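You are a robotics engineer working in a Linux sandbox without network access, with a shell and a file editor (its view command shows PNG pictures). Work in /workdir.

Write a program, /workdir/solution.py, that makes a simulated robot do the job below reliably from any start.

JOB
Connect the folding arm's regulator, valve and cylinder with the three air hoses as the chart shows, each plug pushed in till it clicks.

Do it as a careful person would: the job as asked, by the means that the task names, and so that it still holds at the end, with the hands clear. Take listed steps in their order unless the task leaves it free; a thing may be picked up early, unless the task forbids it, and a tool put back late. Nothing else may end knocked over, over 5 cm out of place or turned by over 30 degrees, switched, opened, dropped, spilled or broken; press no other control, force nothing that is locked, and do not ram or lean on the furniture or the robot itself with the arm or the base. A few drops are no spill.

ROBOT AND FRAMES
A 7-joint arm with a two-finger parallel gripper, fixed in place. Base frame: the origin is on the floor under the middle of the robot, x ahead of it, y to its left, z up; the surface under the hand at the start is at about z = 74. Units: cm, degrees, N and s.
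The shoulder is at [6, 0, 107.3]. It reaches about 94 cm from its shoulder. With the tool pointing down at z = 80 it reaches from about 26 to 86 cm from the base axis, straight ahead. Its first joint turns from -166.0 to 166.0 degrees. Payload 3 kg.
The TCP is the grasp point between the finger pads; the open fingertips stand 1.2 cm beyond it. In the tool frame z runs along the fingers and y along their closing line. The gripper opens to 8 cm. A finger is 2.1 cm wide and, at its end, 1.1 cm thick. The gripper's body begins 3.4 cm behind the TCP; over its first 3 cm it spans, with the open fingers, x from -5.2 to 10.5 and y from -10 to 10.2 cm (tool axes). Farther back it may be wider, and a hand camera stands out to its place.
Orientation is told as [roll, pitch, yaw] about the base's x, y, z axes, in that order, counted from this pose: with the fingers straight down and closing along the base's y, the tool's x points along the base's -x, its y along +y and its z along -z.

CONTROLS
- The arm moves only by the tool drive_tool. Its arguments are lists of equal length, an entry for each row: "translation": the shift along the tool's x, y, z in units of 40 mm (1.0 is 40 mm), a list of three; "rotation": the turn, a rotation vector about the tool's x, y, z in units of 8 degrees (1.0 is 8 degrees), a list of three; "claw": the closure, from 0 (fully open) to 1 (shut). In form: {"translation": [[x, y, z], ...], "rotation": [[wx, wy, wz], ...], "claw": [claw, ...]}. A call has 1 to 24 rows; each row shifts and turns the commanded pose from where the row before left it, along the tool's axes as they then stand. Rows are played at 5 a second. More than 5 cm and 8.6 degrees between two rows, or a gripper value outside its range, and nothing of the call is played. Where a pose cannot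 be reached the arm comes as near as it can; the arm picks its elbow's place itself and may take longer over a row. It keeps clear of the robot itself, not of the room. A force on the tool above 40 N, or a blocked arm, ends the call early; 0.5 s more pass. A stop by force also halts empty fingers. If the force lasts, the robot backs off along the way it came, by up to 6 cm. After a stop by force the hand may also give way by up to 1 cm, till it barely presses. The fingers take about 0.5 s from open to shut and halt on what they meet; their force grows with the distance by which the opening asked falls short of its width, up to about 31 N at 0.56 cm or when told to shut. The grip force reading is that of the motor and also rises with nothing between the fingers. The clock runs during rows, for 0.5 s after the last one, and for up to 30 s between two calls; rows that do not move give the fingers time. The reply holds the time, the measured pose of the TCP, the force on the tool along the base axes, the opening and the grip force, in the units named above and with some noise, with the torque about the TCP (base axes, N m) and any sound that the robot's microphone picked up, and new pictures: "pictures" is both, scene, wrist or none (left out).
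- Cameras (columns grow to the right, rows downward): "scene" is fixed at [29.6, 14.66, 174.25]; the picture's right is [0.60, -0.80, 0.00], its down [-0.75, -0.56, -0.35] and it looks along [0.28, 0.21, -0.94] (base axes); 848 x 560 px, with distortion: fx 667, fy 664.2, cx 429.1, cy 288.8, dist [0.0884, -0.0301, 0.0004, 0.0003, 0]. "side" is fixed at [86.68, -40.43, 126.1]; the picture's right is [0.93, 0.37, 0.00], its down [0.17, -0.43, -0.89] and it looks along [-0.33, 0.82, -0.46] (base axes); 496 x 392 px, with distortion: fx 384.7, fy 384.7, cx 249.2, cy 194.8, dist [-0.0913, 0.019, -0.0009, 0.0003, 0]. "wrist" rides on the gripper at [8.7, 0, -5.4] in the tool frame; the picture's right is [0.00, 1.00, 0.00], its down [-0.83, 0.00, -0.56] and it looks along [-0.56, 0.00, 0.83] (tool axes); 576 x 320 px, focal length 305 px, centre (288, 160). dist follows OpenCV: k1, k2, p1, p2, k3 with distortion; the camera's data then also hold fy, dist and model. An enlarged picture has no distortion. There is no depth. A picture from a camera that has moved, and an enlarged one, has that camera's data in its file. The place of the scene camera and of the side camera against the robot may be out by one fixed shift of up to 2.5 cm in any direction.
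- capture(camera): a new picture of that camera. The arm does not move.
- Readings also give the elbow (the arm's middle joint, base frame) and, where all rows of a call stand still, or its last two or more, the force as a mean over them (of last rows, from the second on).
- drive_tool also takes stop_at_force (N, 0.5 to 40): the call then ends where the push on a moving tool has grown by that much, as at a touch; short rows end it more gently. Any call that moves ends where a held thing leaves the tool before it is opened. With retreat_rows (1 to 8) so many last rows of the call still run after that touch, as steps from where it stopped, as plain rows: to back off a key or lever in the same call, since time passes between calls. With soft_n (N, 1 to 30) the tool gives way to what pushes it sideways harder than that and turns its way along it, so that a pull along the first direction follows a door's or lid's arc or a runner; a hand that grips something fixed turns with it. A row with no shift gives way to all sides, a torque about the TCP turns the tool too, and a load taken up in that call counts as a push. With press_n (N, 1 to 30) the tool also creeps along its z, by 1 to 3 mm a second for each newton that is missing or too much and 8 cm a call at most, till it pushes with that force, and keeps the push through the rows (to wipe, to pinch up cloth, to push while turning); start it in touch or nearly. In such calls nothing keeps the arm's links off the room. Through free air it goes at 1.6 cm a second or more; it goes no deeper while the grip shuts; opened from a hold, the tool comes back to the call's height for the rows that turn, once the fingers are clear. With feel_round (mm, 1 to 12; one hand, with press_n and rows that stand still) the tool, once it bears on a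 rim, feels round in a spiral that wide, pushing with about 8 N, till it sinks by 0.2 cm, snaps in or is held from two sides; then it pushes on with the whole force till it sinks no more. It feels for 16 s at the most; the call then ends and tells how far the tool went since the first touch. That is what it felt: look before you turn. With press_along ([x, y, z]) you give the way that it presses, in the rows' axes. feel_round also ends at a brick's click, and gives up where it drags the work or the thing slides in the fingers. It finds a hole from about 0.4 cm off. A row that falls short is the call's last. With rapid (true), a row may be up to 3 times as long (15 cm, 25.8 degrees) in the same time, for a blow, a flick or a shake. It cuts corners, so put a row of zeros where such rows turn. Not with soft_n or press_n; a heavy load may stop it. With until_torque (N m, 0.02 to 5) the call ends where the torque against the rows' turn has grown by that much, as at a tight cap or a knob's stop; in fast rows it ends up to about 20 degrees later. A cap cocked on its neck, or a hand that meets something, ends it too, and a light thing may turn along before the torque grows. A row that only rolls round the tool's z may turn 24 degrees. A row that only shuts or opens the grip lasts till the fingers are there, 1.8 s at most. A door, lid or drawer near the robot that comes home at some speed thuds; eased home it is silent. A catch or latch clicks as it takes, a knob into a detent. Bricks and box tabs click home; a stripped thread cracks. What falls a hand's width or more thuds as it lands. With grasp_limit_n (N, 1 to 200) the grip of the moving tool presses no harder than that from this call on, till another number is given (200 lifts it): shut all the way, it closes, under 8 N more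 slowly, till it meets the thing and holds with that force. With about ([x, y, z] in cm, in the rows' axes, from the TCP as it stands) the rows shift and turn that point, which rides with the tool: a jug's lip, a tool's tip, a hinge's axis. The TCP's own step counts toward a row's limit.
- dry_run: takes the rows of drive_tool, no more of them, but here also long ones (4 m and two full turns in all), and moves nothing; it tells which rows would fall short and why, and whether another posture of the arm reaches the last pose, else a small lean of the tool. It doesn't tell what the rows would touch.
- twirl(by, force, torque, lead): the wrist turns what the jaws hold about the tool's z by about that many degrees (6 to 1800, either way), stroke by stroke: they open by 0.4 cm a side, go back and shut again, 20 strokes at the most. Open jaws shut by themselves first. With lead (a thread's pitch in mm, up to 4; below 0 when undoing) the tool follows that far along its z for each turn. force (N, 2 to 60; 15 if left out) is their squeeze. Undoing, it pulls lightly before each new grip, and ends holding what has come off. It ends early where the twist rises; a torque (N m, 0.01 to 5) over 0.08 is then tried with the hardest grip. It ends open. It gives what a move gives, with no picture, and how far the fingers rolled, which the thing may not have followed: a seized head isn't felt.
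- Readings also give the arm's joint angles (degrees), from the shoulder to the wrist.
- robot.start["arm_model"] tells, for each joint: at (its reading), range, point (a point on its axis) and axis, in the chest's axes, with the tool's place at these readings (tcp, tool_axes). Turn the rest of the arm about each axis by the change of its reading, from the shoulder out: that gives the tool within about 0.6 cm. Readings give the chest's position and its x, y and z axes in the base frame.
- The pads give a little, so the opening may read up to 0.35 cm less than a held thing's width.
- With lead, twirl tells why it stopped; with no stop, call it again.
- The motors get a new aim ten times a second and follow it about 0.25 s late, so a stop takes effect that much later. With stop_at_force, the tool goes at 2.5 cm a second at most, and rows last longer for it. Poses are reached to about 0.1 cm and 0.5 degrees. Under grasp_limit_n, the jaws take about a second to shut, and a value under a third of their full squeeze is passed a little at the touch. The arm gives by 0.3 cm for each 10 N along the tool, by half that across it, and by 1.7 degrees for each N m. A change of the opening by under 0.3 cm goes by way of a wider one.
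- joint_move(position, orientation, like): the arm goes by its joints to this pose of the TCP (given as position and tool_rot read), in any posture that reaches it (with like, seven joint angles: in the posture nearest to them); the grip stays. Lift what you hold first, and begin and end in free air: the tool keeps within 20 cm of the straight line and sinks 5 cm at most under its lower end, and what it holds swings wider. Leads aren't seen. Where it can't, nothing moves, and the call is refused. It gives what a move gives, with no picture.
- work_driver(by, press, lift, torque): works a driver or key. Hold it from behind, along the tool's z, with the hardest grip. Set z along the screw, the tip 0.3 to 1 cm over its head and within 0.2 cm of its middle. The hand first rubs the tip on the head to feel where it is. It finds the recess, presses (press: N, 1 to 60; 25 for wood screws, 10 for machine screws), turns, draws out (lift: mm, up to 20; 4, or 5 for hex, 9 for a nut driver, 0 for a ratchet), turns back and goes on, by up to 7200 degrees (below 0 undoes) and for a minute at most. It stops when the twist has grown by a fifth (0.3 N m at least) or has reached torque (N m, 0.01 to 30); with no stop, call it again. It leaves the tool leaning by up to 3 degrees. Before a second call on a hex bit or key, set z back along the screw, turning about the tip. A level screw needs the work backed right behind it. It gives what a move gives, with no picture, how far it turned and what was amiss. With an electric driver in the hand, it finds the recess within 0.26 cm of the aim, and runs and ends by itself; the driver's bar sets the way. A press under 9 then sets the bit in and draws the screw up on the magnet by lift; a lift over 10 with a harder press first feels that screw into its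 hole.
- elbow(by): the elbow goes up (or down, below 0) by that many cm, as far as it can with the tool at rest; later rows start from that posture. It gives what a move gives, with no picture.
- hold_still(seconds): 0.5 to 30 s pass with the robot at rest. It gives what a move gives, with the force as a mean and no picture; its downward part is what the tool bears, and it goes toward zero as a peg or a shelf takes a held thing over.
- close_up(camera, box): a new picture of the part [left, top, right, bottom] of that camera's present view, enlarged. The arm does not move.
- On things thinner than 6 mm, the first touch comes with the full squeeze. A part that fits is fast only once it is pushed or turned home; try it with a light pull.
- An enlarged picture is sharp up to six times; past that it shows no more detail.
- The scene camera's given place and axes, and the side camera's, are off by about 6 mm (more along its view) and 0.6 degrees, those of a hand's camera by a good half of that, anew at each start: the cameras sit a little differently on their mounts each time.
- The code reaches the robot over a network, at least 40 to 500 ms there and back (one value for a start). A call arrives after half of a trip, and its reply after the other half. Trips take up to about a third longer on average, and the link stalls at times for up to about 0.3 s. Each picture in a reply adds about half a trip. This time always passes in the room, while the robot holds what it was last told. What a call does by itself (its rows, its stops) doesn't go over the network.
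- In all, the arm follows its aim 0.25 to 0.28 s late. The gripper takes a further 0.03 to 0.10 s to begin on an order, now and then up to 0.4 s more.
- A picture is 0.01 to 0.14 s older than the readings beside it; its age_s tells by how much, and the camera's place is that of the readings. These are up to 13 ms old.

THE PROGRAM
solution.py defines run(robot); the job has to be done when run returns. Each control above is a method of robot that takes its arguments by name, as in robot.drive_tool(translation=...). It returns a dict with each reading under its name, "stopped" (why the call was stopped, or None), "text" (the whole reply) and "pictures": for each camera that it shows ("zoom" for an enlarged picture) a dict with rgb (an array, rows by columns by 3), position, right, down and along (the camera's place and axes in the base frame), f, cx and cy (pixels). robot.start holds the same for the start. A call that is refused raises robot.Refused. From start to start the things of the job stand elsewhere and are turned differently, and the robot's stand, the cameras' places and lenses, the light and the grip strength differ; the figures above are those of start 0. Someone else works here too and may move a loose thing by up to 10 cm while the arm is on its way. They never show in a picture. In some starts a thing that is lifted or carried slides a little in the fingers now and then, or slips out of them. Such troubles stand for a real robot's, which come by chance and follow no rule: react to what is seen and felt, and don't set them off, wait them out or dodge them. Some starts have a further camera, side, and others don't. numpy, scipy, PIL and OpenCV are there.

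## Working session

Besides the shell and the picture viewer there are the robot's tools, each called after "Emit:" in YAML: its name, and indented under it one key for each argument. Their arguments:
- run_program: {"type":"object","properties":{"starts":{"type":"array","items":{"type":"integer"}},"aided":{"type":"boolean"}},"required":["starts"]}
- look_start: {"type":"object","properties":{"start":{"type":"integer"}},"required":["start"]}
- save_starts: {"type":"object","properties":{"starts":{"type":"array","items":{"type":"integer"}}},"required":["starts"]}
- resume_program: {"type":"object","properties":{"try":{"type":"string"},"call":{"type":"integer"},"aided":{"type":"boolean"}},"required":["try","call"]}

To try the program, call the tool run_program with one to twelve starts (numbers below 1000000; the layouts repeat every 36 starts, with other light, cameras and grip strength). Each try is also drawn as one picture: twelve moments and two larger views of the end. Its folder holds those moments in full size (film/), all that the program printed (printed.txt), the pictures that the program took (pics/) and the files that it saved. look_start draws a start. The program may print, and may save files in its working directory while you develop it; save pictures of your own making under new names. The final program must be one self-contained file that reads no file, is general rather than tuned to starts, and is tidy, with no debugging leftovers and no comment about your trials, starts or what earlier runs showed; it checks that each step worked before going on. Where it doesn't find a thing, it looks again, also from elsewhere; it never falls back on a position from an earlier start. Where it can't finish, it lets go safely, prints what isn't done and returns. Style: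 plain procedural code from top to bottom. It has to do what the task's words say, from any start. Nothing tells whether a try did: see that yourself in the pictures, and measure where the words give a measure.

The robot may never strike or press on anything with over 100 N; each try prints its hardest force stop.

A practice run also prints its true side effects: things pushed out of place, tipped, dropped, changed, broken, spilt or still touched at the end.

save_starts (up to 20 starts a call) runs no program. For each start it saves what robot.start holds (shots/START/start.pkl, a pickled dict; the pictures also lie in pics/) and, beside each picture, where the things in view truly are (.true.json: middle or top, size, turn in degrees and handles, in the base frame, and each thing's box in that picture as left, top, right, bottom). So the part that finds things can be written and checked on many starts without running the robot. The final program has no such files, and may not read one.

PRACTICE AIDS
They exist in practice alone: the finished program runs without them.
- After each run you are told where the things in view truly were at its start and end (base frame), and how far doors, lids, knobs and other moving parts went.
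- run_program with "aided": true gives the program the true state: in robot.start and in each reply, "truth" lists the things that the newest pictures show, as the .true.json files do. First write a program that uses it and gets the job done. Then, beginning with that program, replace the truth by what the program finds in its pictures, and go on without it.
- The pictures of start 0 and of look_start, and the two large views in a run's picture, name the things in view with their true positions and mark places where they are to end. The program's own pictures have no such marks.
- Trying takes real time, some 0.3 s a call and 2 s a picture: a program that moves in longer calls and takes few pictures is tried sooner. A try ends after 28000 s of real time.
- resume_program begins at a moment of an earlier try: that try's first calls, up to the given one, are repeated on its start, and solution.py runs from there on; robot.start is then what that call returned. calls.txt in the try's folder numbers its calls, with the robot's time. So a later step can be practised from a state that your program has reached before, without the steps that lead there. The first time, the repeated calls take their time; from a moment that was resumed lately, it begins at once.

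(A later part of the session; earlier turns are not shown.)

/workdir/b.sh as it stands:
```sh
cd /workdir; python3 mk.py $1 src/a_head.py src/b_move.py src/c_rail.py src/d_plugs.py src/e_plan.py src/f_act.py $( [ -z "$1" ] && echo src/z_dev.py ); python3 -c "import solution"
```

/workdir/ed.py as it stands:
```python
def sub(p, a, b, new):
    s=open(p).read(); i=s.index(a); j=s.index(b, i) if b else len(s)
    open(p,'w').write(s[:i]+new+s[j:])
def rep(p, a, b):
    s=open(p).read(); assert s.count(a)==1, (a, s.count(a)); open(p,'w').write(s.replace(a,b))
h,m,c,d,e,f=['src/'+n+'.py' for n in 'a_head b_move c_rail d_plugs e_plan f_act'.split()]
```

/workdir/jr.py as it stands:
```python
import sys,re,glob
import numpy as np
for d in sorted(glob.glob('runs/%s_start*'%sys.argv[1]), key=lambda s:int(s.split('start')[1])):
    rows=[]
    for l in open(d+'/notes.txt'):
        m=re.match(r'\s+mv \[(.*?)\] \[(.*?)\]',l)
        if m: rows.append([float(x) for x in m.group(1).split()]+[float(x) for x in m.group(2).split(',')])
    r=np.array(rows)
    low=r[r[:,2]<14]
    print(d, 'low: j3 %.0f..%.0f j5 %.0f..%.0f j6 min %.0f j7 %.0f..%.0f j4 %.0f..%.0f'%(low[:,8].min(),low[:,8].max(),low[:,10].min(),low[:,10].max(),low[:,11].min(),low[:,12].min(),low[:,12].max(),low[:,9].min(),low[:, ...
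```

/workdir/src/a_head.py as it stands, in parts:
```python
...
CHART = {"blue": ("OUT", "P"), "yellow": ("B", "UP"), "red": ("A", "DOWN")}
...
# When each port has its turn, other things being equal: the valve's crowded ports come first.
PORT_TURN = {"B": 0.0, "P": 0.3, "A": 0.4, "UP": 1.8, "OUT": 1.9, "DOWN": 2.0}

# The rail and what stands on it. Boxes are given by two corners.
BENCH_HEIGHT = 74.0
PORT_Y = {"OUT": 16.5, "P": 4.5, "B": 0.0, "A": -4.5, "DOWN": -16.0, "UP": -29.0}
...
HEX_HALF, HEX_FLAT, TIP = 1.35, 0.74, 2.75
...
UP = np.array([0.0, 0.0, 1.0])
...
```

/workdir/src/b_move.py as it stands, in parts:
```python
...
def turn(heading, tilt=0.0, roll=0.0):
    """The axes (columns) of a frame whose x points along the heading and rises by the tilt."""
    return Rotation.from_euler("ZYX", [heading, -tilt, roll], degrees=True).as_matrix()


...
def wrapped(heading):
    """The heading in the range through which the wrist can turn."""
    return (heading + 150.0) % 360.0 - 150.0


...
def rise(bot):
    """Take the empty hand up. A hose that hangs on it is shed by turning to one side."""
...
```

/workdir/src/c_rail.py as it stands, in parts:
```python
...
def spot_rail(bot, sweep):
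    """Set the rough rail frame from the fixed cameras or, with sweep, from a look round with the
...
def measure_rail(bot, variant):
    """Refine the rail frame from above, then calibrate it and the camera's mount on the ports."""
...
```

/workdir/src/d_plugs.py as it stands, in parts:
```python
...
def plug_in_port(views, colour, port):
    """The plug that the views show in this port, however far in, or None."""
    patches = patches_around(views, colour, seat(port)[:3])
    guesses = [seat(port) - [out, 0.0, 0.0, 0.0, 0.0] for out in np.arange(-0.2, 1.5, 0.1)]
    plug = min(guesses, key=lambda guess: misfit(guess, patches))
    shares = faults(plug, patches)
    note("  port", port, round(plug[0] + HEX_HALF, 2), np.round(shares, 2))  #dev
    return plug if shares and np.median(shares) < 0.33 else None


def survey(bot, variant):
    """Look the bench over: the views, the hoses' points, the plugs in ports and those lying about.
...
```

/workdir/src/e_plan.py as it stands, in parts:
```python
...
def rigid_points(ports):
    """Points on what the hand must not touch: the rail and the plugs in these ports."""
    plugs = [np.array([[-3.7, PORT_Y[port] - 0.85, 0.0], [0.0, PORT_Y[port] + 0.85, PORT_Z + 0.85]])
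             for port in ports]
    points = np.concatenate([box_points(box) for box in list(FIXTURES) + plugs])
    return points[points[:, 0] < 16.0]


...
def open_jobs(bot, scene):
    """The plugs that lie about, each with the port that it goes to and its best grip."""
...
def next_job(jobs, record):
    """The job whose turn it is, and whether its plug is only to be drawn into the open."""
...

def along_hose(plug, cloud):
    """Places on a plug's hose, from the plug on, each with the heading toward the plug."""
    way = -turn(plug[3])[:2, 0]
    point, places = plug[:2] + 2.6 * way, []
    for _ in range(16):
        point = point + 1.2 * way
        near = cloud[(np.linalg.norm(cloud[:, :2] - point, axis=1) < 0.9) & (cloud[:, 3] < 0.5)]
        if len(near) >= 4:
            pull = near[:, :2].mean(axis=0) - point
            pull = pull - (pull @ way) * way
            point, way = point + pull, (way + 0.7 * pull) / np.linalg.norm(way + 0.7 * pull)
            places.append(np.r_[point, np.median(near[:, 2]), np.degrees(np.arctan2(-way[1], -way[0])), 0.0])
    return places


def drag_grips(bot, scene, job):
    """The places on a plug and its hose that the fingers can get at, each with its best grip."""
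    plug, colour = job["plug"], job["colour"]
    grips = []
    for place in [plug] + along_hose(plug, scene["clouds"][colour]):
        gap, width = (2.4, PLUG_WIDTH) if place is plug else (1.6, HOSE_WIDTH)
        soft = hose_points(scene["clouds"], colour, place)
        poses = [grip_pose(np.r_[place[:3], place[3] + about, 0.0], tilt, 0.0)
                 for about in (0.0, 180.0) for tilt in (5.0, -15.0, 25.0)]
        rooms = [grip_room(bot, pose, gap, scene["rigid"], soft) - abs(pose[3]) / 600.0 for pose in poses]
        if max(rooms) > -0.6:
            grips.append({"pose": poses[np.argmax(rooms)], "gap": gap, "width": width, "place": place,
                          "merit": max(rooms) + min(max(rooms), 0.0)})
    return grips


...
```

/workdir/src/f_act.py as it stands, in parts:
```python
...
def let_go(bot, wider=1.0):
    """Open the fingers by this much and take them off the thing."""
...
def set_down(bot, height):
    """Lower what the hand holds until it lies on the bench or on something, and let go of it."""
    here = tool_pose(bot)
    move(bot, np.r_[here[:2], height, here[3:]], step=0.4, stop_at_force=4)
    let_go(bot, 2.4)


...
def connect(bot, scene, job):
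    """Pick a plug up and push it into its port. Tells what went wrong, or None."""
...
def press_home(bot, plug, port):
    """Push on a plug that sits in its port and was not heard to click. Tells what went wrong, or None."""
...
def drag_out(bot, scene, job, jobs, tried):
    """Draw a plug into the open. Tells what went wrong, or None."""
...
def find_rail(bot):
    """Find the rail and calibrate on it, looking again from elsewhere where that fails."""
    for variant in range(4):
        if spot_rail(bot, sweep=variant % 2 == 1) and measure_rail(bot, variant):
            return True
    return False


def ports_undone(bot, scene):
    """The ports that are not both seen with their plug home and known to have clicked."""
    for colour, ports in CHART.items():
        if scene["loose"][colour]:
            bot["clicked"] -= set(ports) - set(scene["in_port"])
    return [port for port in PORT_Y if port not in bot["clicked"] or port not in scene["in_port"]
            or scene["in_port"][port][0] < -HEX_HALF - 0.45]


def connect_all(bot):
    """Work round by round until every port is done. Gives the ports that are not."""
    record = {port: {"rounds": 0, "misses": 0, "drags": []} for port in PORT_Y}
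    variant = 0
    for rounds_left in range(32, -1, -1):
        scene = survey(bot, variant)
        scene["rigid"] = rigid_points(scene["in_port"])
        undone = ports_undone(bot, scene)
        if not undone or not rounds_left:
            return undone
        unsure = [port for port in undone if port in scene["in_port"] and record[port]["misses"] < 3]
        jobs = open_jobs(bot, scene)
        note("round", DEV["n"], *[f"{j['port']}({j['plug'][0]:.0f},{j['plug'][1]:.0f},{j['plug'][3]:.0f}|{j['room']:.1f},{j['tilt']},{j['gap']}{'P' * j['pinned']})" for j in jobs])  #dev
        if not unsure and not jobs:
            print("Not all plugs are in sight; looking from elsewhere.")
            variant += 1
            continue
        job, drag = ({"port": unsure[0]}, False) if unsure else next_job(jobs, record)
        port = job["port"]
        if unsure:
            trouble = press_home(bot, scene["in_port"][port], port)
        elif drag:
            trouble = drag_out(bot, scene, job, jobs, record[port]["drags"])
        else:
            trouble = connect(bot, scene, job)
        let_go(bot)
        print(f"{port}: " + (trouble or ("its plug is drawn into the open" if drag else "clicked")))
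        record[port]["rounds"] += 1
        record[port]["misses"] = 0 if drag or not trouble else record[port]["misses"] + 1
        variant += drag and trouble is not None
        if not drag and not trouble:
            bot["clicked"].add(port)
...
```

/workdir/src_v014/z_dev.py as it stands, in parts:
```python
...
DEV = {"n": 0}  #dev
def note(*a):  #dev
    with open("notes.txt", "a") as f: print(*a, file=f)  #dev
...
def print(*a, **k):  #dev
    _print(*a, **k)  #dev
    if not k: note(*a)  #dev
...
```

View /workdir/runs/018_start20/film.png

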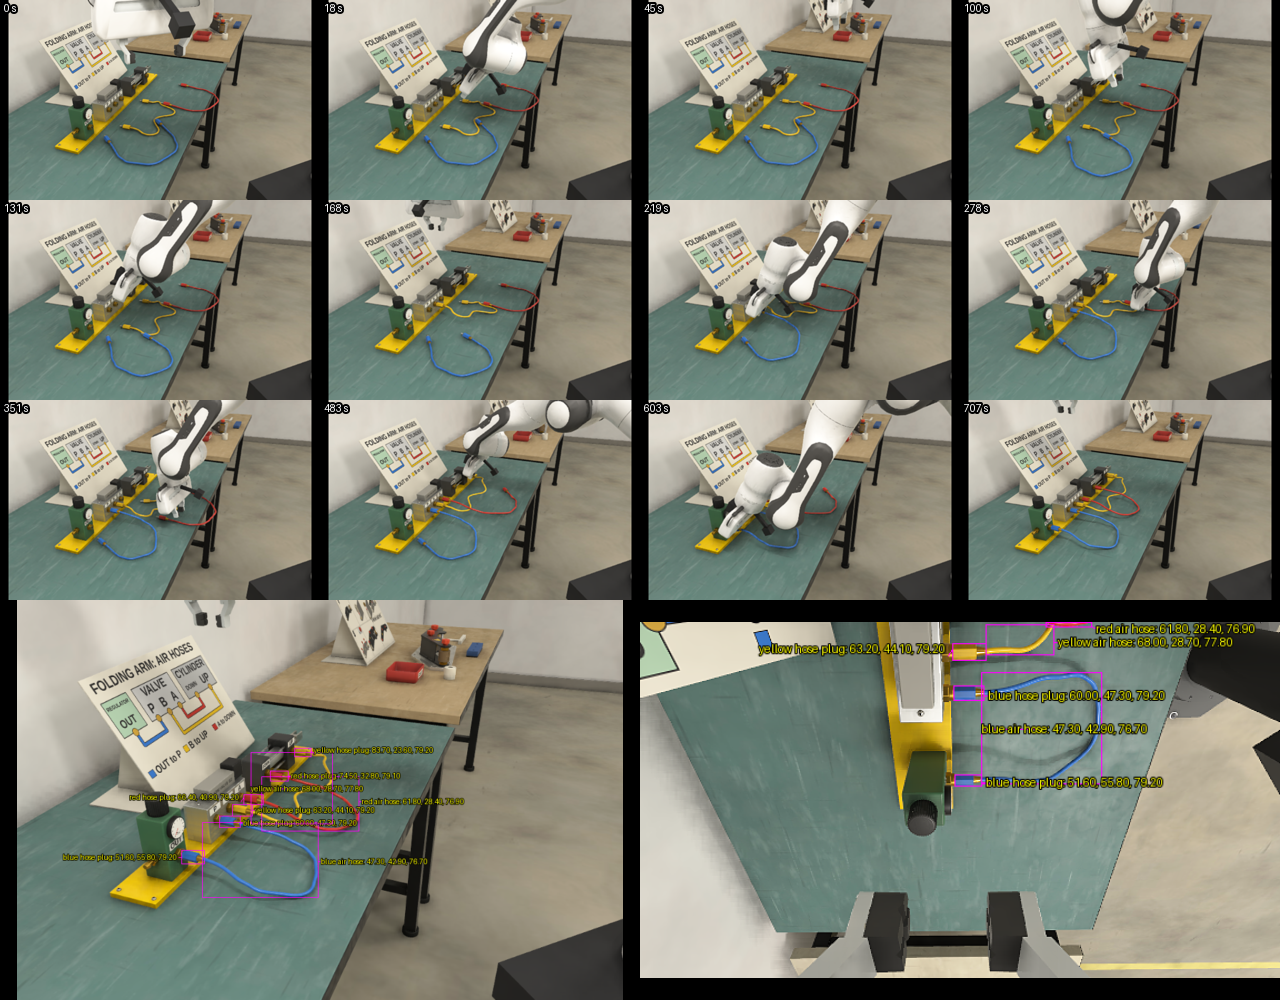

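```bash
cd /workdir; python3 jr.py 018; grep -B4 "held thing left" runs/018_start19/notes.txt | grep -v "^--" | cut -c1-150;  grep -E "^(round|[A-Z]+:|   drag|   stop)" runs/018_start20/notes.txt | grep -v "stop: 1[345]" | cut -c1-190 | head -16
```

```text
runs/018_start18 low: j3 -19..12 j5 -40..48 j6 min -9 j7 -91..74 j4 100..134 | all: j3 -56..43 j5 -40..48 j7 -91..90
runs/018_start19 low: j3 -25..30 j5 -96..46 j6 min -15 j7 -77..119 j4 75..142 | all: j3 -47..53 j5 -96..46 j7 -104..119
runs/018_start20 low: j3 -35..16 j5 -29..47 j6 min -10 j7 -68..53 j4 70..138 | all: j3 -54..41 j5 -29..49 j7 -97..85
runs/018_start21 low: j3 -36..44 j5 -9..81 j6 min -28 j7 -105..4 j4 105..147 | all: j3 -48..44 j5 -54..81 j7 -105..84
runs/018_start22 low: j3 -30..19 j5 -83..22 j6 min -17 j7 -47..119 j4 98..144 | all: j3 -76..43 j5 -83..43 j7 -96..119
runs/018_start23 low: j3 -36..13 j5 -34..66 j6 min -22 j7 -94..51 j4 105..140 | all: j3 -116..33 j5 -34..66 j7 -97..83
runs/018_start24 low: j3 -28..30 j5 -12..40 j6 min -10 j7 -54..31 j4 92..138 | all: j3 -48..41 j5 -22..43 j7 -86..93
runs/018_start25 low: j3 -47..15 j5 -72..45 j6 min -19 j7 -76..97 j4 104..149 | all: j3 -116..38 j5 -72..54 j7 -96..97
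   mv [ -5.2   9.1   1.8 -14.3  21.9   0.1] [48.9, 41.5, -7.1, 120.3, 5.5, -2.9, 8.2] [0.3, -0.3, -0.4] 3.18 
   down [-0.01  0.03  0.09  0.07 -0.1   0.1 ]
   gap 1.54
   mv [ -5.3   9.1   5.5 -14.3  21.9   0.1] [49.9, 36.0, -8.4, 122.8, 5.2, 0.1, 8.2] [-0.7, 0.1, 0.8] 0.0 
   stop: 3: the held thing left the tool; th [ -5.3   9.1   5.5 -14.3  21.9   0.1] goal [-3.8  0.   6.2  0.  21.9  0. ]
   mv [-16.3  13.8   1.7 -28.4  21.8   0.1] [62.0, 35.1, -24.8, 127.6, -90.7, -4.2, 118.6] [0.7, -0.5, -0.5] 3.26 
   down [ 0.08  0.04 -0.03  0.05 -0.2   0.1 ]
   gap 1.54
   mv [-15.3  12.7   9.1 -24.8  21.7  -0.1] [46.6, 20.4, -9.5, 137.3, -61.9, 3.8, 79.3] [0.2, -0.2, -0.5] 0.01 thud
   stop: 7: the held thing left the tool; th [-15.3  12.7   9.1 -24.8  21.7  -0.1] goal [-3.7  4.5  6.1  0.  21.8  0. ]
   mv [ -9.1 -15.4   1.6   1.5  20.3  -0.3] [11.2, 44.2, 8.7, 110.6, 25.9, 8.4, -55.0] [-0.6, -0.5, -1.4] 3.24 
   down [ 0.09 -0.09 -0.04  0.43  0.3  -0.3 ]
   gap 1.53
   mv [ -9.1 -15.4   4.6   1.5  20.4  -0.3] [11.8, 40.0, 7.8, 112.6, 25.4, 10.6, -53.7] [-0.5, 0.0, -0.2] 0.0 
   stop: 2: the held thing left the tool; th [ -9.1 -15.4   4.6   1.5  20.4  -0.3] goal [ -3.7 -29.    6.1   0.   20.3   0. ]
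   mv [-6.5 30.2  1.8 21.9 30.1  0. ] [48.6, 44.3, 12.8, 121.5, 12.5, -15.2, -24.3] [-0.2, 0.1, 0.3] 3.25 
   down [-0.07  0.11  0.02 -0.06  0.1   0.  ]
   gap 1.55
   mv [-6.4 30.1  5.1 21.9 30.1  0. ] [48.8, 39.1, 12.6, 123.8, 13.0, -12.3, -23.8] [-0.5, -0.2, 0.7] 0.0 
   stop: 3: the held thing left the tool; th [-6.4 30.1  5.1 21.9 30.1  0. ] goal [-3.8 16.5  6.2  0.  30.1  0. ]
round 1 OUT(-5,15,-38|0.6,30,3.2) P(-17,-1,-37|-0.2,22,3.2) B(-7,7,4|0.6,22,3.2) UP(-6,-13,5|0.6,20,3.2) A(-15,-14,-4|-0.7,22,3.2) DOWN(-16,-34,-4|0.6,20,3.2)
   drag [-20.6   2.5   1.6 -36.  -15.    0. ] [-22.   11.9   1.6   1.3 -15.    0. ] 1.6 0.51
P: its plug is drawn into the open
round 2 OUT(-5,15,-49|0.6,30,3.2) P(-16,9,-20|-0.2,22,3.2) B(-7,7,5|0.6,22,3.2) UP(-6,-13,7|0.6,20,3.2) A(-15,-14,-4|-0.5,22,3.2) DOWN(-16,-34,-4|0.6,20,3.2)
B: clicked
round 3 OUT(-5,15,-49|0.6,30,3.2) P(-16,9,-20|0.6,22,3.2) UP(-6,-12,12|0.6,20,3.2) A(-15,-14,-4|-0.3,22,3.2) DOWN(-16,-34,-4|0.6,20,3.2)
P: clicked
round 4 OUT(-3,17,-27|0.6,30,3.2) UP(-6,-13,12|0.6,20,3.2) A(-15,-14,-4|-0.5,22,3.2) DOWN(-16,-34,-4|0.6,20,3.2)
   drag [-22.1 -13.7   1.5  -7.7   5.    0. ] [-20.4 -18.7   1.5  -7.7   5.    0. ] 1.6 0.34
   stop: 4: the held thing left the tool; th [-22.1 -13.6   2.5  -8.    5.    0.2] goal [-20.4 -18.7   3.5  -7.7   5.    0. ]
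   stop: 3: the force on the tool changed by [-22.1 -13.6   1.8  -8.1   4.9   0.2] goal [-22.1 -13.6   1.5  -8.    5.    0.2]
A: its hose did not come all the way
round 5 OUT(-4,17,-25|0.6,30,3.2) UP(-6,-14,24|0.6,20,3.2) A(-15,-16,-7|-0.3,22,3.2) DOWN(-16,-34,-2|0.6,20,3.2)
   drag [-20.8 -15.5   1.6  -7.6 -15.    0. ] [-23.2  -3.    1.6  -7.6 -15.    0. ] 1.6 0.29
   stop: 6: the force on the tool changed by [-23.2  -3.1   1.6  -7.7 -15.    0.2] goal [-23.2  -3.    1.6  -7.7 -14.8   0.1]
A: its plug is drawn into the open
```

```bash
cd /workdir; cat > st.py <<'E'
import re,glob,sys,numpy as np
S={};C=[];Hv=[]
for f in [f for a in sys.argv[1:] for f in glob.glob(f'runs/{a}_start*/notes.txt')]:
    for l in open(f):
        m=re.match(r'\s+port (\w+) (\S+) \[(.*)\]',l)
        if m and m.group(3).strip(): S.setdefault(m.group(1),[]).append((np.median(np.array(m.group(3).split(),float)),float(m.group(2))))
        m=re.match(r'\s+cand (\w+) \[.*?\] \[.*?\] \[(.*)\]',l)
        if m and m.group(2).strip(): C.append(np.mean(np.array(m.group(2).split(),float)))
        m=re.match(r'\s+hover \[(.*?)\] \[(.*?)\] \[(.*)\]',l)
        if m: Hv.append(np.r_[np.array(m.group(1).split(),float)-np.array(m.group(3).split(),float), float(m.group(2).split()[-1])])
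for p,v in S.items():
    v=np.array(v); s=v[v[:,0]<.4]; e=v[v[:,0]>=.4]
    print(p,'seated',len(s),np.percentile(s[:,0],[50,95,100]).round(2),'x',np.percentile(s[:,1],[0,2,50,98,100]).round(2),'empty',len(e),np.percentile(e[:,0],[0,5,50]).round(2))
print('cand hist',np.histogram(C,np.arange(0,.65,.05))[0])
Hv=np.array(Hv); print('hover',len(Hv),'mean',Hv.mean(0).round(2),'sd',Hv.std(0).round(2),'max',np.abs(Hv).max(0).round(2))
E
python3 st.py 013 014 017 018; grep -h "^ports" runs/01[3478]*/notes.txt | awk 'NR%3==0{print $(NF-1), $NF}' | sort -n | head -3;  grep -h "^rough\|^plate" runs/01[3478]*/notes.txt | awk '{print $1, ($1=="rough"?$3:$2)}' | sort | awk '!s[$1]++'; grep -ho "\(snap\|pop\|thud\|[a-z]*\) *$" runs/01[3478]*/notes.txt | sort | uniq -c
```

```text
OUT seated 78 [0.16 0.2  0.21] x [-0.1 -0.1  0.   0.1  0.1] empty 153 [0.6 0.6 0.6]
P seated 150 [0.15 0.18 0.23] x [-0.1 -0.1  0.   0.1  0.1] empty 81 [0.59 0.59 0.6 ]
B seated 195 [0.08 0.11 0.14] x [0.1 0.1 0.2 0.2 0.2] empty 36 [0.6  0.6  0.61]
UP seated 98 [0.08 0.15 0.18] x [0.1  0.19 0.2  0.2  0.2 ] empty 133 [0.54 0.57 0.58]
A seated 151 [0.16 0.24 0.29] x [-0.1 -0.1  0.   0.1  0.1] empty 80 [0.59 0.6  0.6 ]
DOWN seated 55 [0.16 0.27 0.29] x [-0.4  -0.19  0.    0.1   0.1 ] empty 176 [0.59 0.6  0.6 ]
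cand hist [ 21 568 196   1   1   1   0   0   0   0   0   0]
hover 176 mean [-0.03 -0.    0.01  0.38 -0.73  0.07] sd [0.07 0.06 0.03 0.77 0.91 0.01] max [0.2  0.18 0.13 5.52 4.24 0.13]
32 0.085
32 0.091
32 0.108
plate 0.47
rough 0.46
   3673  
      4   
     11 agai
      3 blocked
      4 click
    162 clicked
      4 covered
      7 fingers
      1 hose
     51 one
     25 open
      1 plug
    308 snap
      2 thud
      1 way
```

```bash
cd /workdir; python3 - <<'E'
from ed import *
rep(d,'''    return plug if shares and np.median(shares) < 0.33 else None
''','''    if not shares or np.median(shares) > 0.41:
        return None
    return plug - [0.2 * (colour == "yellow"), 0.0, 0.0, 0.0, 0.0]    # the brass port merges with yellow
''')
rep(e,'''def along_hose(plug, cloud):
    """Places on a plug's hose, from the plug on, each with the heading toward the plug."""''','''def along_hose(plug, cloud, length):
    """Places on a plug's hose, from the plug on, each with the heading toward the plug."""''')
rep(e,'    for _ in range(16):\n        point = point','    for _ in range(int(length / 1.2)):\n        point = point')
rep(e,'''def drag_grips''','''def unseen_jobs(bot, scene):
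    """Jobs for plugs that are out of sight, each put where its hose is last seen."""
    jobs = []
    for colour, ports in CHART.items():
        for port, known in (ports, ports[::-1]):
            if known in scene["in_port"] and port not in scene["in_port"] and port not in bot["clicked"]:
                for end in along_hose(scene["in_port"][known], scene["clouds"][colour], 42.0)[-1:]:
                    plug = np.r_[end[:3] - 2.0 * turn(end[3])[:, 0], wrapped(end[3] + 180.0), 0.0]
                    jobs.append({"colour": colour, "plug": plug, "port": port, "room": -9.0,
                                 "last": True, "pinned": False, "unseen": True})
    return jobs


def drag_grips''')
rep(e,'''    for place in [plug] + along_hose(plug, scene["clouds"][colour]):''','''    for place in ([] if job.get("unseen") else [plug]) + along_hose(plug, scene["clouds"][colour], 20.0):''')
sub(f,'def ports_undone',None,'''def ports_undone(bot, scene):
    """The ports that are not both seen with their plug home and known to have clicked."""
    for colour, ports in CHART.items():
        if scene["loose"][colour]:
            bot["clicked"] -= set(ports) - set(scene["in_port"])
    return [port for port in PORT_Y if port not in bot["clicked"] or port not in scene["in_port"]
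            or scene["in_port"][port][0] < -HEX_HALF - 0.35]


def connect_all(bot):
    """Work round by round until every port is done. Gives the ports that are not."""
    record = {port: {"rounds": 0, "misses": 0, "drags": []} for port in PORT_Y}
    variant = idle = 0
    for rounds_left in range(ROUNDS, -1, -1):
        scene = survey(bot, variant)
        scene["rigid"] = rigid_points(scene["in_port"])
        undone = ports_undone(bot, scene)
        if not undone or not rounds_left or idle > 5:
            return undone
        unsure = [port for port in undone if port in scene["in_port"] and record[port]["misses"] < 3]
        jobs = open_jobs(bot, scene) or (unseen_jobs(bot, scene) if idle >= 2 else [])
        note("round", DEV["n"], *[f"{j['port']}({j['plug'][0]:.0f},{j['plug'][1]:.0f},{j['plug'][3]:.0f}|{j['room']:.1f},{j.get('tilt')},{j.get('gap')}{'P' * j['pinned']})" for j in jobs])  #dev
        if not unsure and not jobs:
            print("No plug to work on is in sight; looking from elsewhere.")
            variant, idle = variant + 1, idle + 1
            continue
        if unsure:
            port, drag = unsure[0], False
            trouble = press_home(bot, scene["in_port"][port], port)
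        else:
            job, drag = next_job(jobs, record)
            port = job["port"]
            trouble = drag_out(bot, scene, job, jobs, record[port]["drags"]) if drag else connect(bot, scene, job)
        let_go(bot)
        print(f"{port}: " + (trouble or ("its plug is drawn into the open" if drag else "clicked")))
        idle = 0
        record[port]["rounds"] += 1
        record[port]["misses"] = 0 if drag or not trouble else record[port]["misses"] + 1
        if drag and trouble:
            variant += 1
        elif not drag and not trouble:
            bot["clicked"].add(port)


def new_state(robot):
    """The robot with its last reply, the grip asked of it, what it heard, the ports that have
    clicked, the working frame and the error of the hand camera's mount."""
    return {"robot": robot, "reply": robot.start, "claw": 0.0, "heard": "", "clicked": set(),
            "origin": BENCH_HEIGHT * UP, "axes": np.eye(3), "mount": np.zeros(6)}


def run(robot):
    bot = new_state(robot)
    try:
        if not find_rail(bot):
            print("Not done: the rail was not found, and no hose is connected.")
            return
        undone = connect_all(bot)
    except robot.Refused as refusal:
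        print("The robot refused a move:", refusal)
        undone = [port for port in PORT_Y if port not in bot["clicked"]]
        if bot["claw"] == 1.0:
            set_down(bot, 1.8)
        rise(bot)
    if undone:
        print("Not done: the ports " + ", ".join(undone) + " are not known to be connected.")
    else:
        print("All six plugs have clicked and sit in their ports.")
''')
rep(h,'''# The rail and what stands on it.''','''ROUNDS = 32

# The rail and what stands on it.''')
rep(h,'''"DOWN": 2.0}

ROUNDS''','''"DOWN": 2.0}
ROUNDS''')
E
sh b.sh; echo 018_start23 > resume.txt; grep -n "survey 6" runs/018_start23/notes.txt; awk '$2>385 && $2<425' runs/018_start23/calls.txt
cat > resume_do.py <<'E'
G = run.__globals__
real = G["find_plugs"]
def blind(views, colour, cloud):
    return [] if G["DEV"]["n"] < 3 else real(views, colour, cloud)
G["find_plugs"] = blind
bot["clicked"] = {"B", "P", "A", "UP"}
print(connect_all(bot))
print(spot_rail(bot, True), bot["origin"], bot["axes"][:2, 0]); bot["mount"] = np.zeros(6)
print(measure_rail(bot, 1), bot["origin"], bot["axes"][:2, 0], bot["mount"].round(2))
print(spot_rail(bot, False) and measure_rail(bot, 2), bot["origin"], bot["axes"][:2, 0], bot["mount"].round(2))
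print(spot_rail(bot, True) and measure_rail(bot, 3), bot["origin"], bot["axes"][:2, 0], bot["mount"].round(2))
E
```

```text
204:^ survey 6 t 406.9 [64.3, 14.8, -24.0, 100.2, 6.5, 66.2, -96.6]
152 388.6 s drive_tool
153 388.7 s capture
154 393.0 s drive_tool
155 393.1 s capture
156 396.0 s drive_tool
157 396.1 s capture
158 399.2 s drive_tool
159 399.2 s capture
160 402.3 s drive_tool
161 402.4 s capture
162 406.9 s drive_tool
163 406.9 s capture
164 416.6 s drive_tool
165 417.4 s drive_tool
166 420.8 s drive_tool
167 420.9 s capture
168 424.2 s drive_tool
```

```bash
cd /workdir; ls; cat b.sh; cat resume.txt; cat resume_do.py; wc -l src/*.py
```

```text
b.sh
ba.py
col.py
ed.py
geo.py
jr.py
lib.py
mk.py
mont.py
mp.py
pics
resume.txt
resume_do.py
runs
shots
solution.py
src
src_v014
st.py
start0
t_bez.py
t_col.py
t_dbg.py
t_dec.py
t_plan.py
t_plugs.py
t_rough.py
t_sc.py
t_show.py
tri.py
v
vs.py
cd /workdir; python3 mk.py $1 src/a_head.py src/b_move.py src/c_rail.py src/d_plugs.py src/e_plan.py src/f_act.py $( [ -z "$1" ] && echo src/z_dev.py ); python3 -c "import solution"
018_start23
G = run.__globals__
real = G["find_plugs"]
def blind(views, colour, cloud):
    return [] if G["DEV"]["n"] < 3 else real(views, colour, cloud)
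G["find_plugs"] = blind
bot["clicked"] = {"B", "P", "A", "UP"}
print(connect_all(bot))
print(spot_rail(bot, True), bot["origin"], bot["axes"][:2, 0]); bot["mount"] = np.zeros(6)
print(measure_rail(bot, 1), bot["origin"], bot["axes"][:2, 0], bot["mount"].round(2))
print(spot_rail(bot, False) and measure_rail(bot, 2), bot["origin"], bot["axes"][:2, 0], bot["mount"].round(2))
print(spot_rail(bot, True) and measure_rail(bot, 3), bot["origin"], bot["axes"][:2, 0], bot["mount"].round(2))
   70 src/a_head.py
  270 src/b_move.py
  137 src/c_rail.py
  177 src/d_plugs.py
  247 src/e_plan.py
  224 src/f_act.py
   15 src/x_collect.py
   34 src/z_dev.py
 1174 total
```

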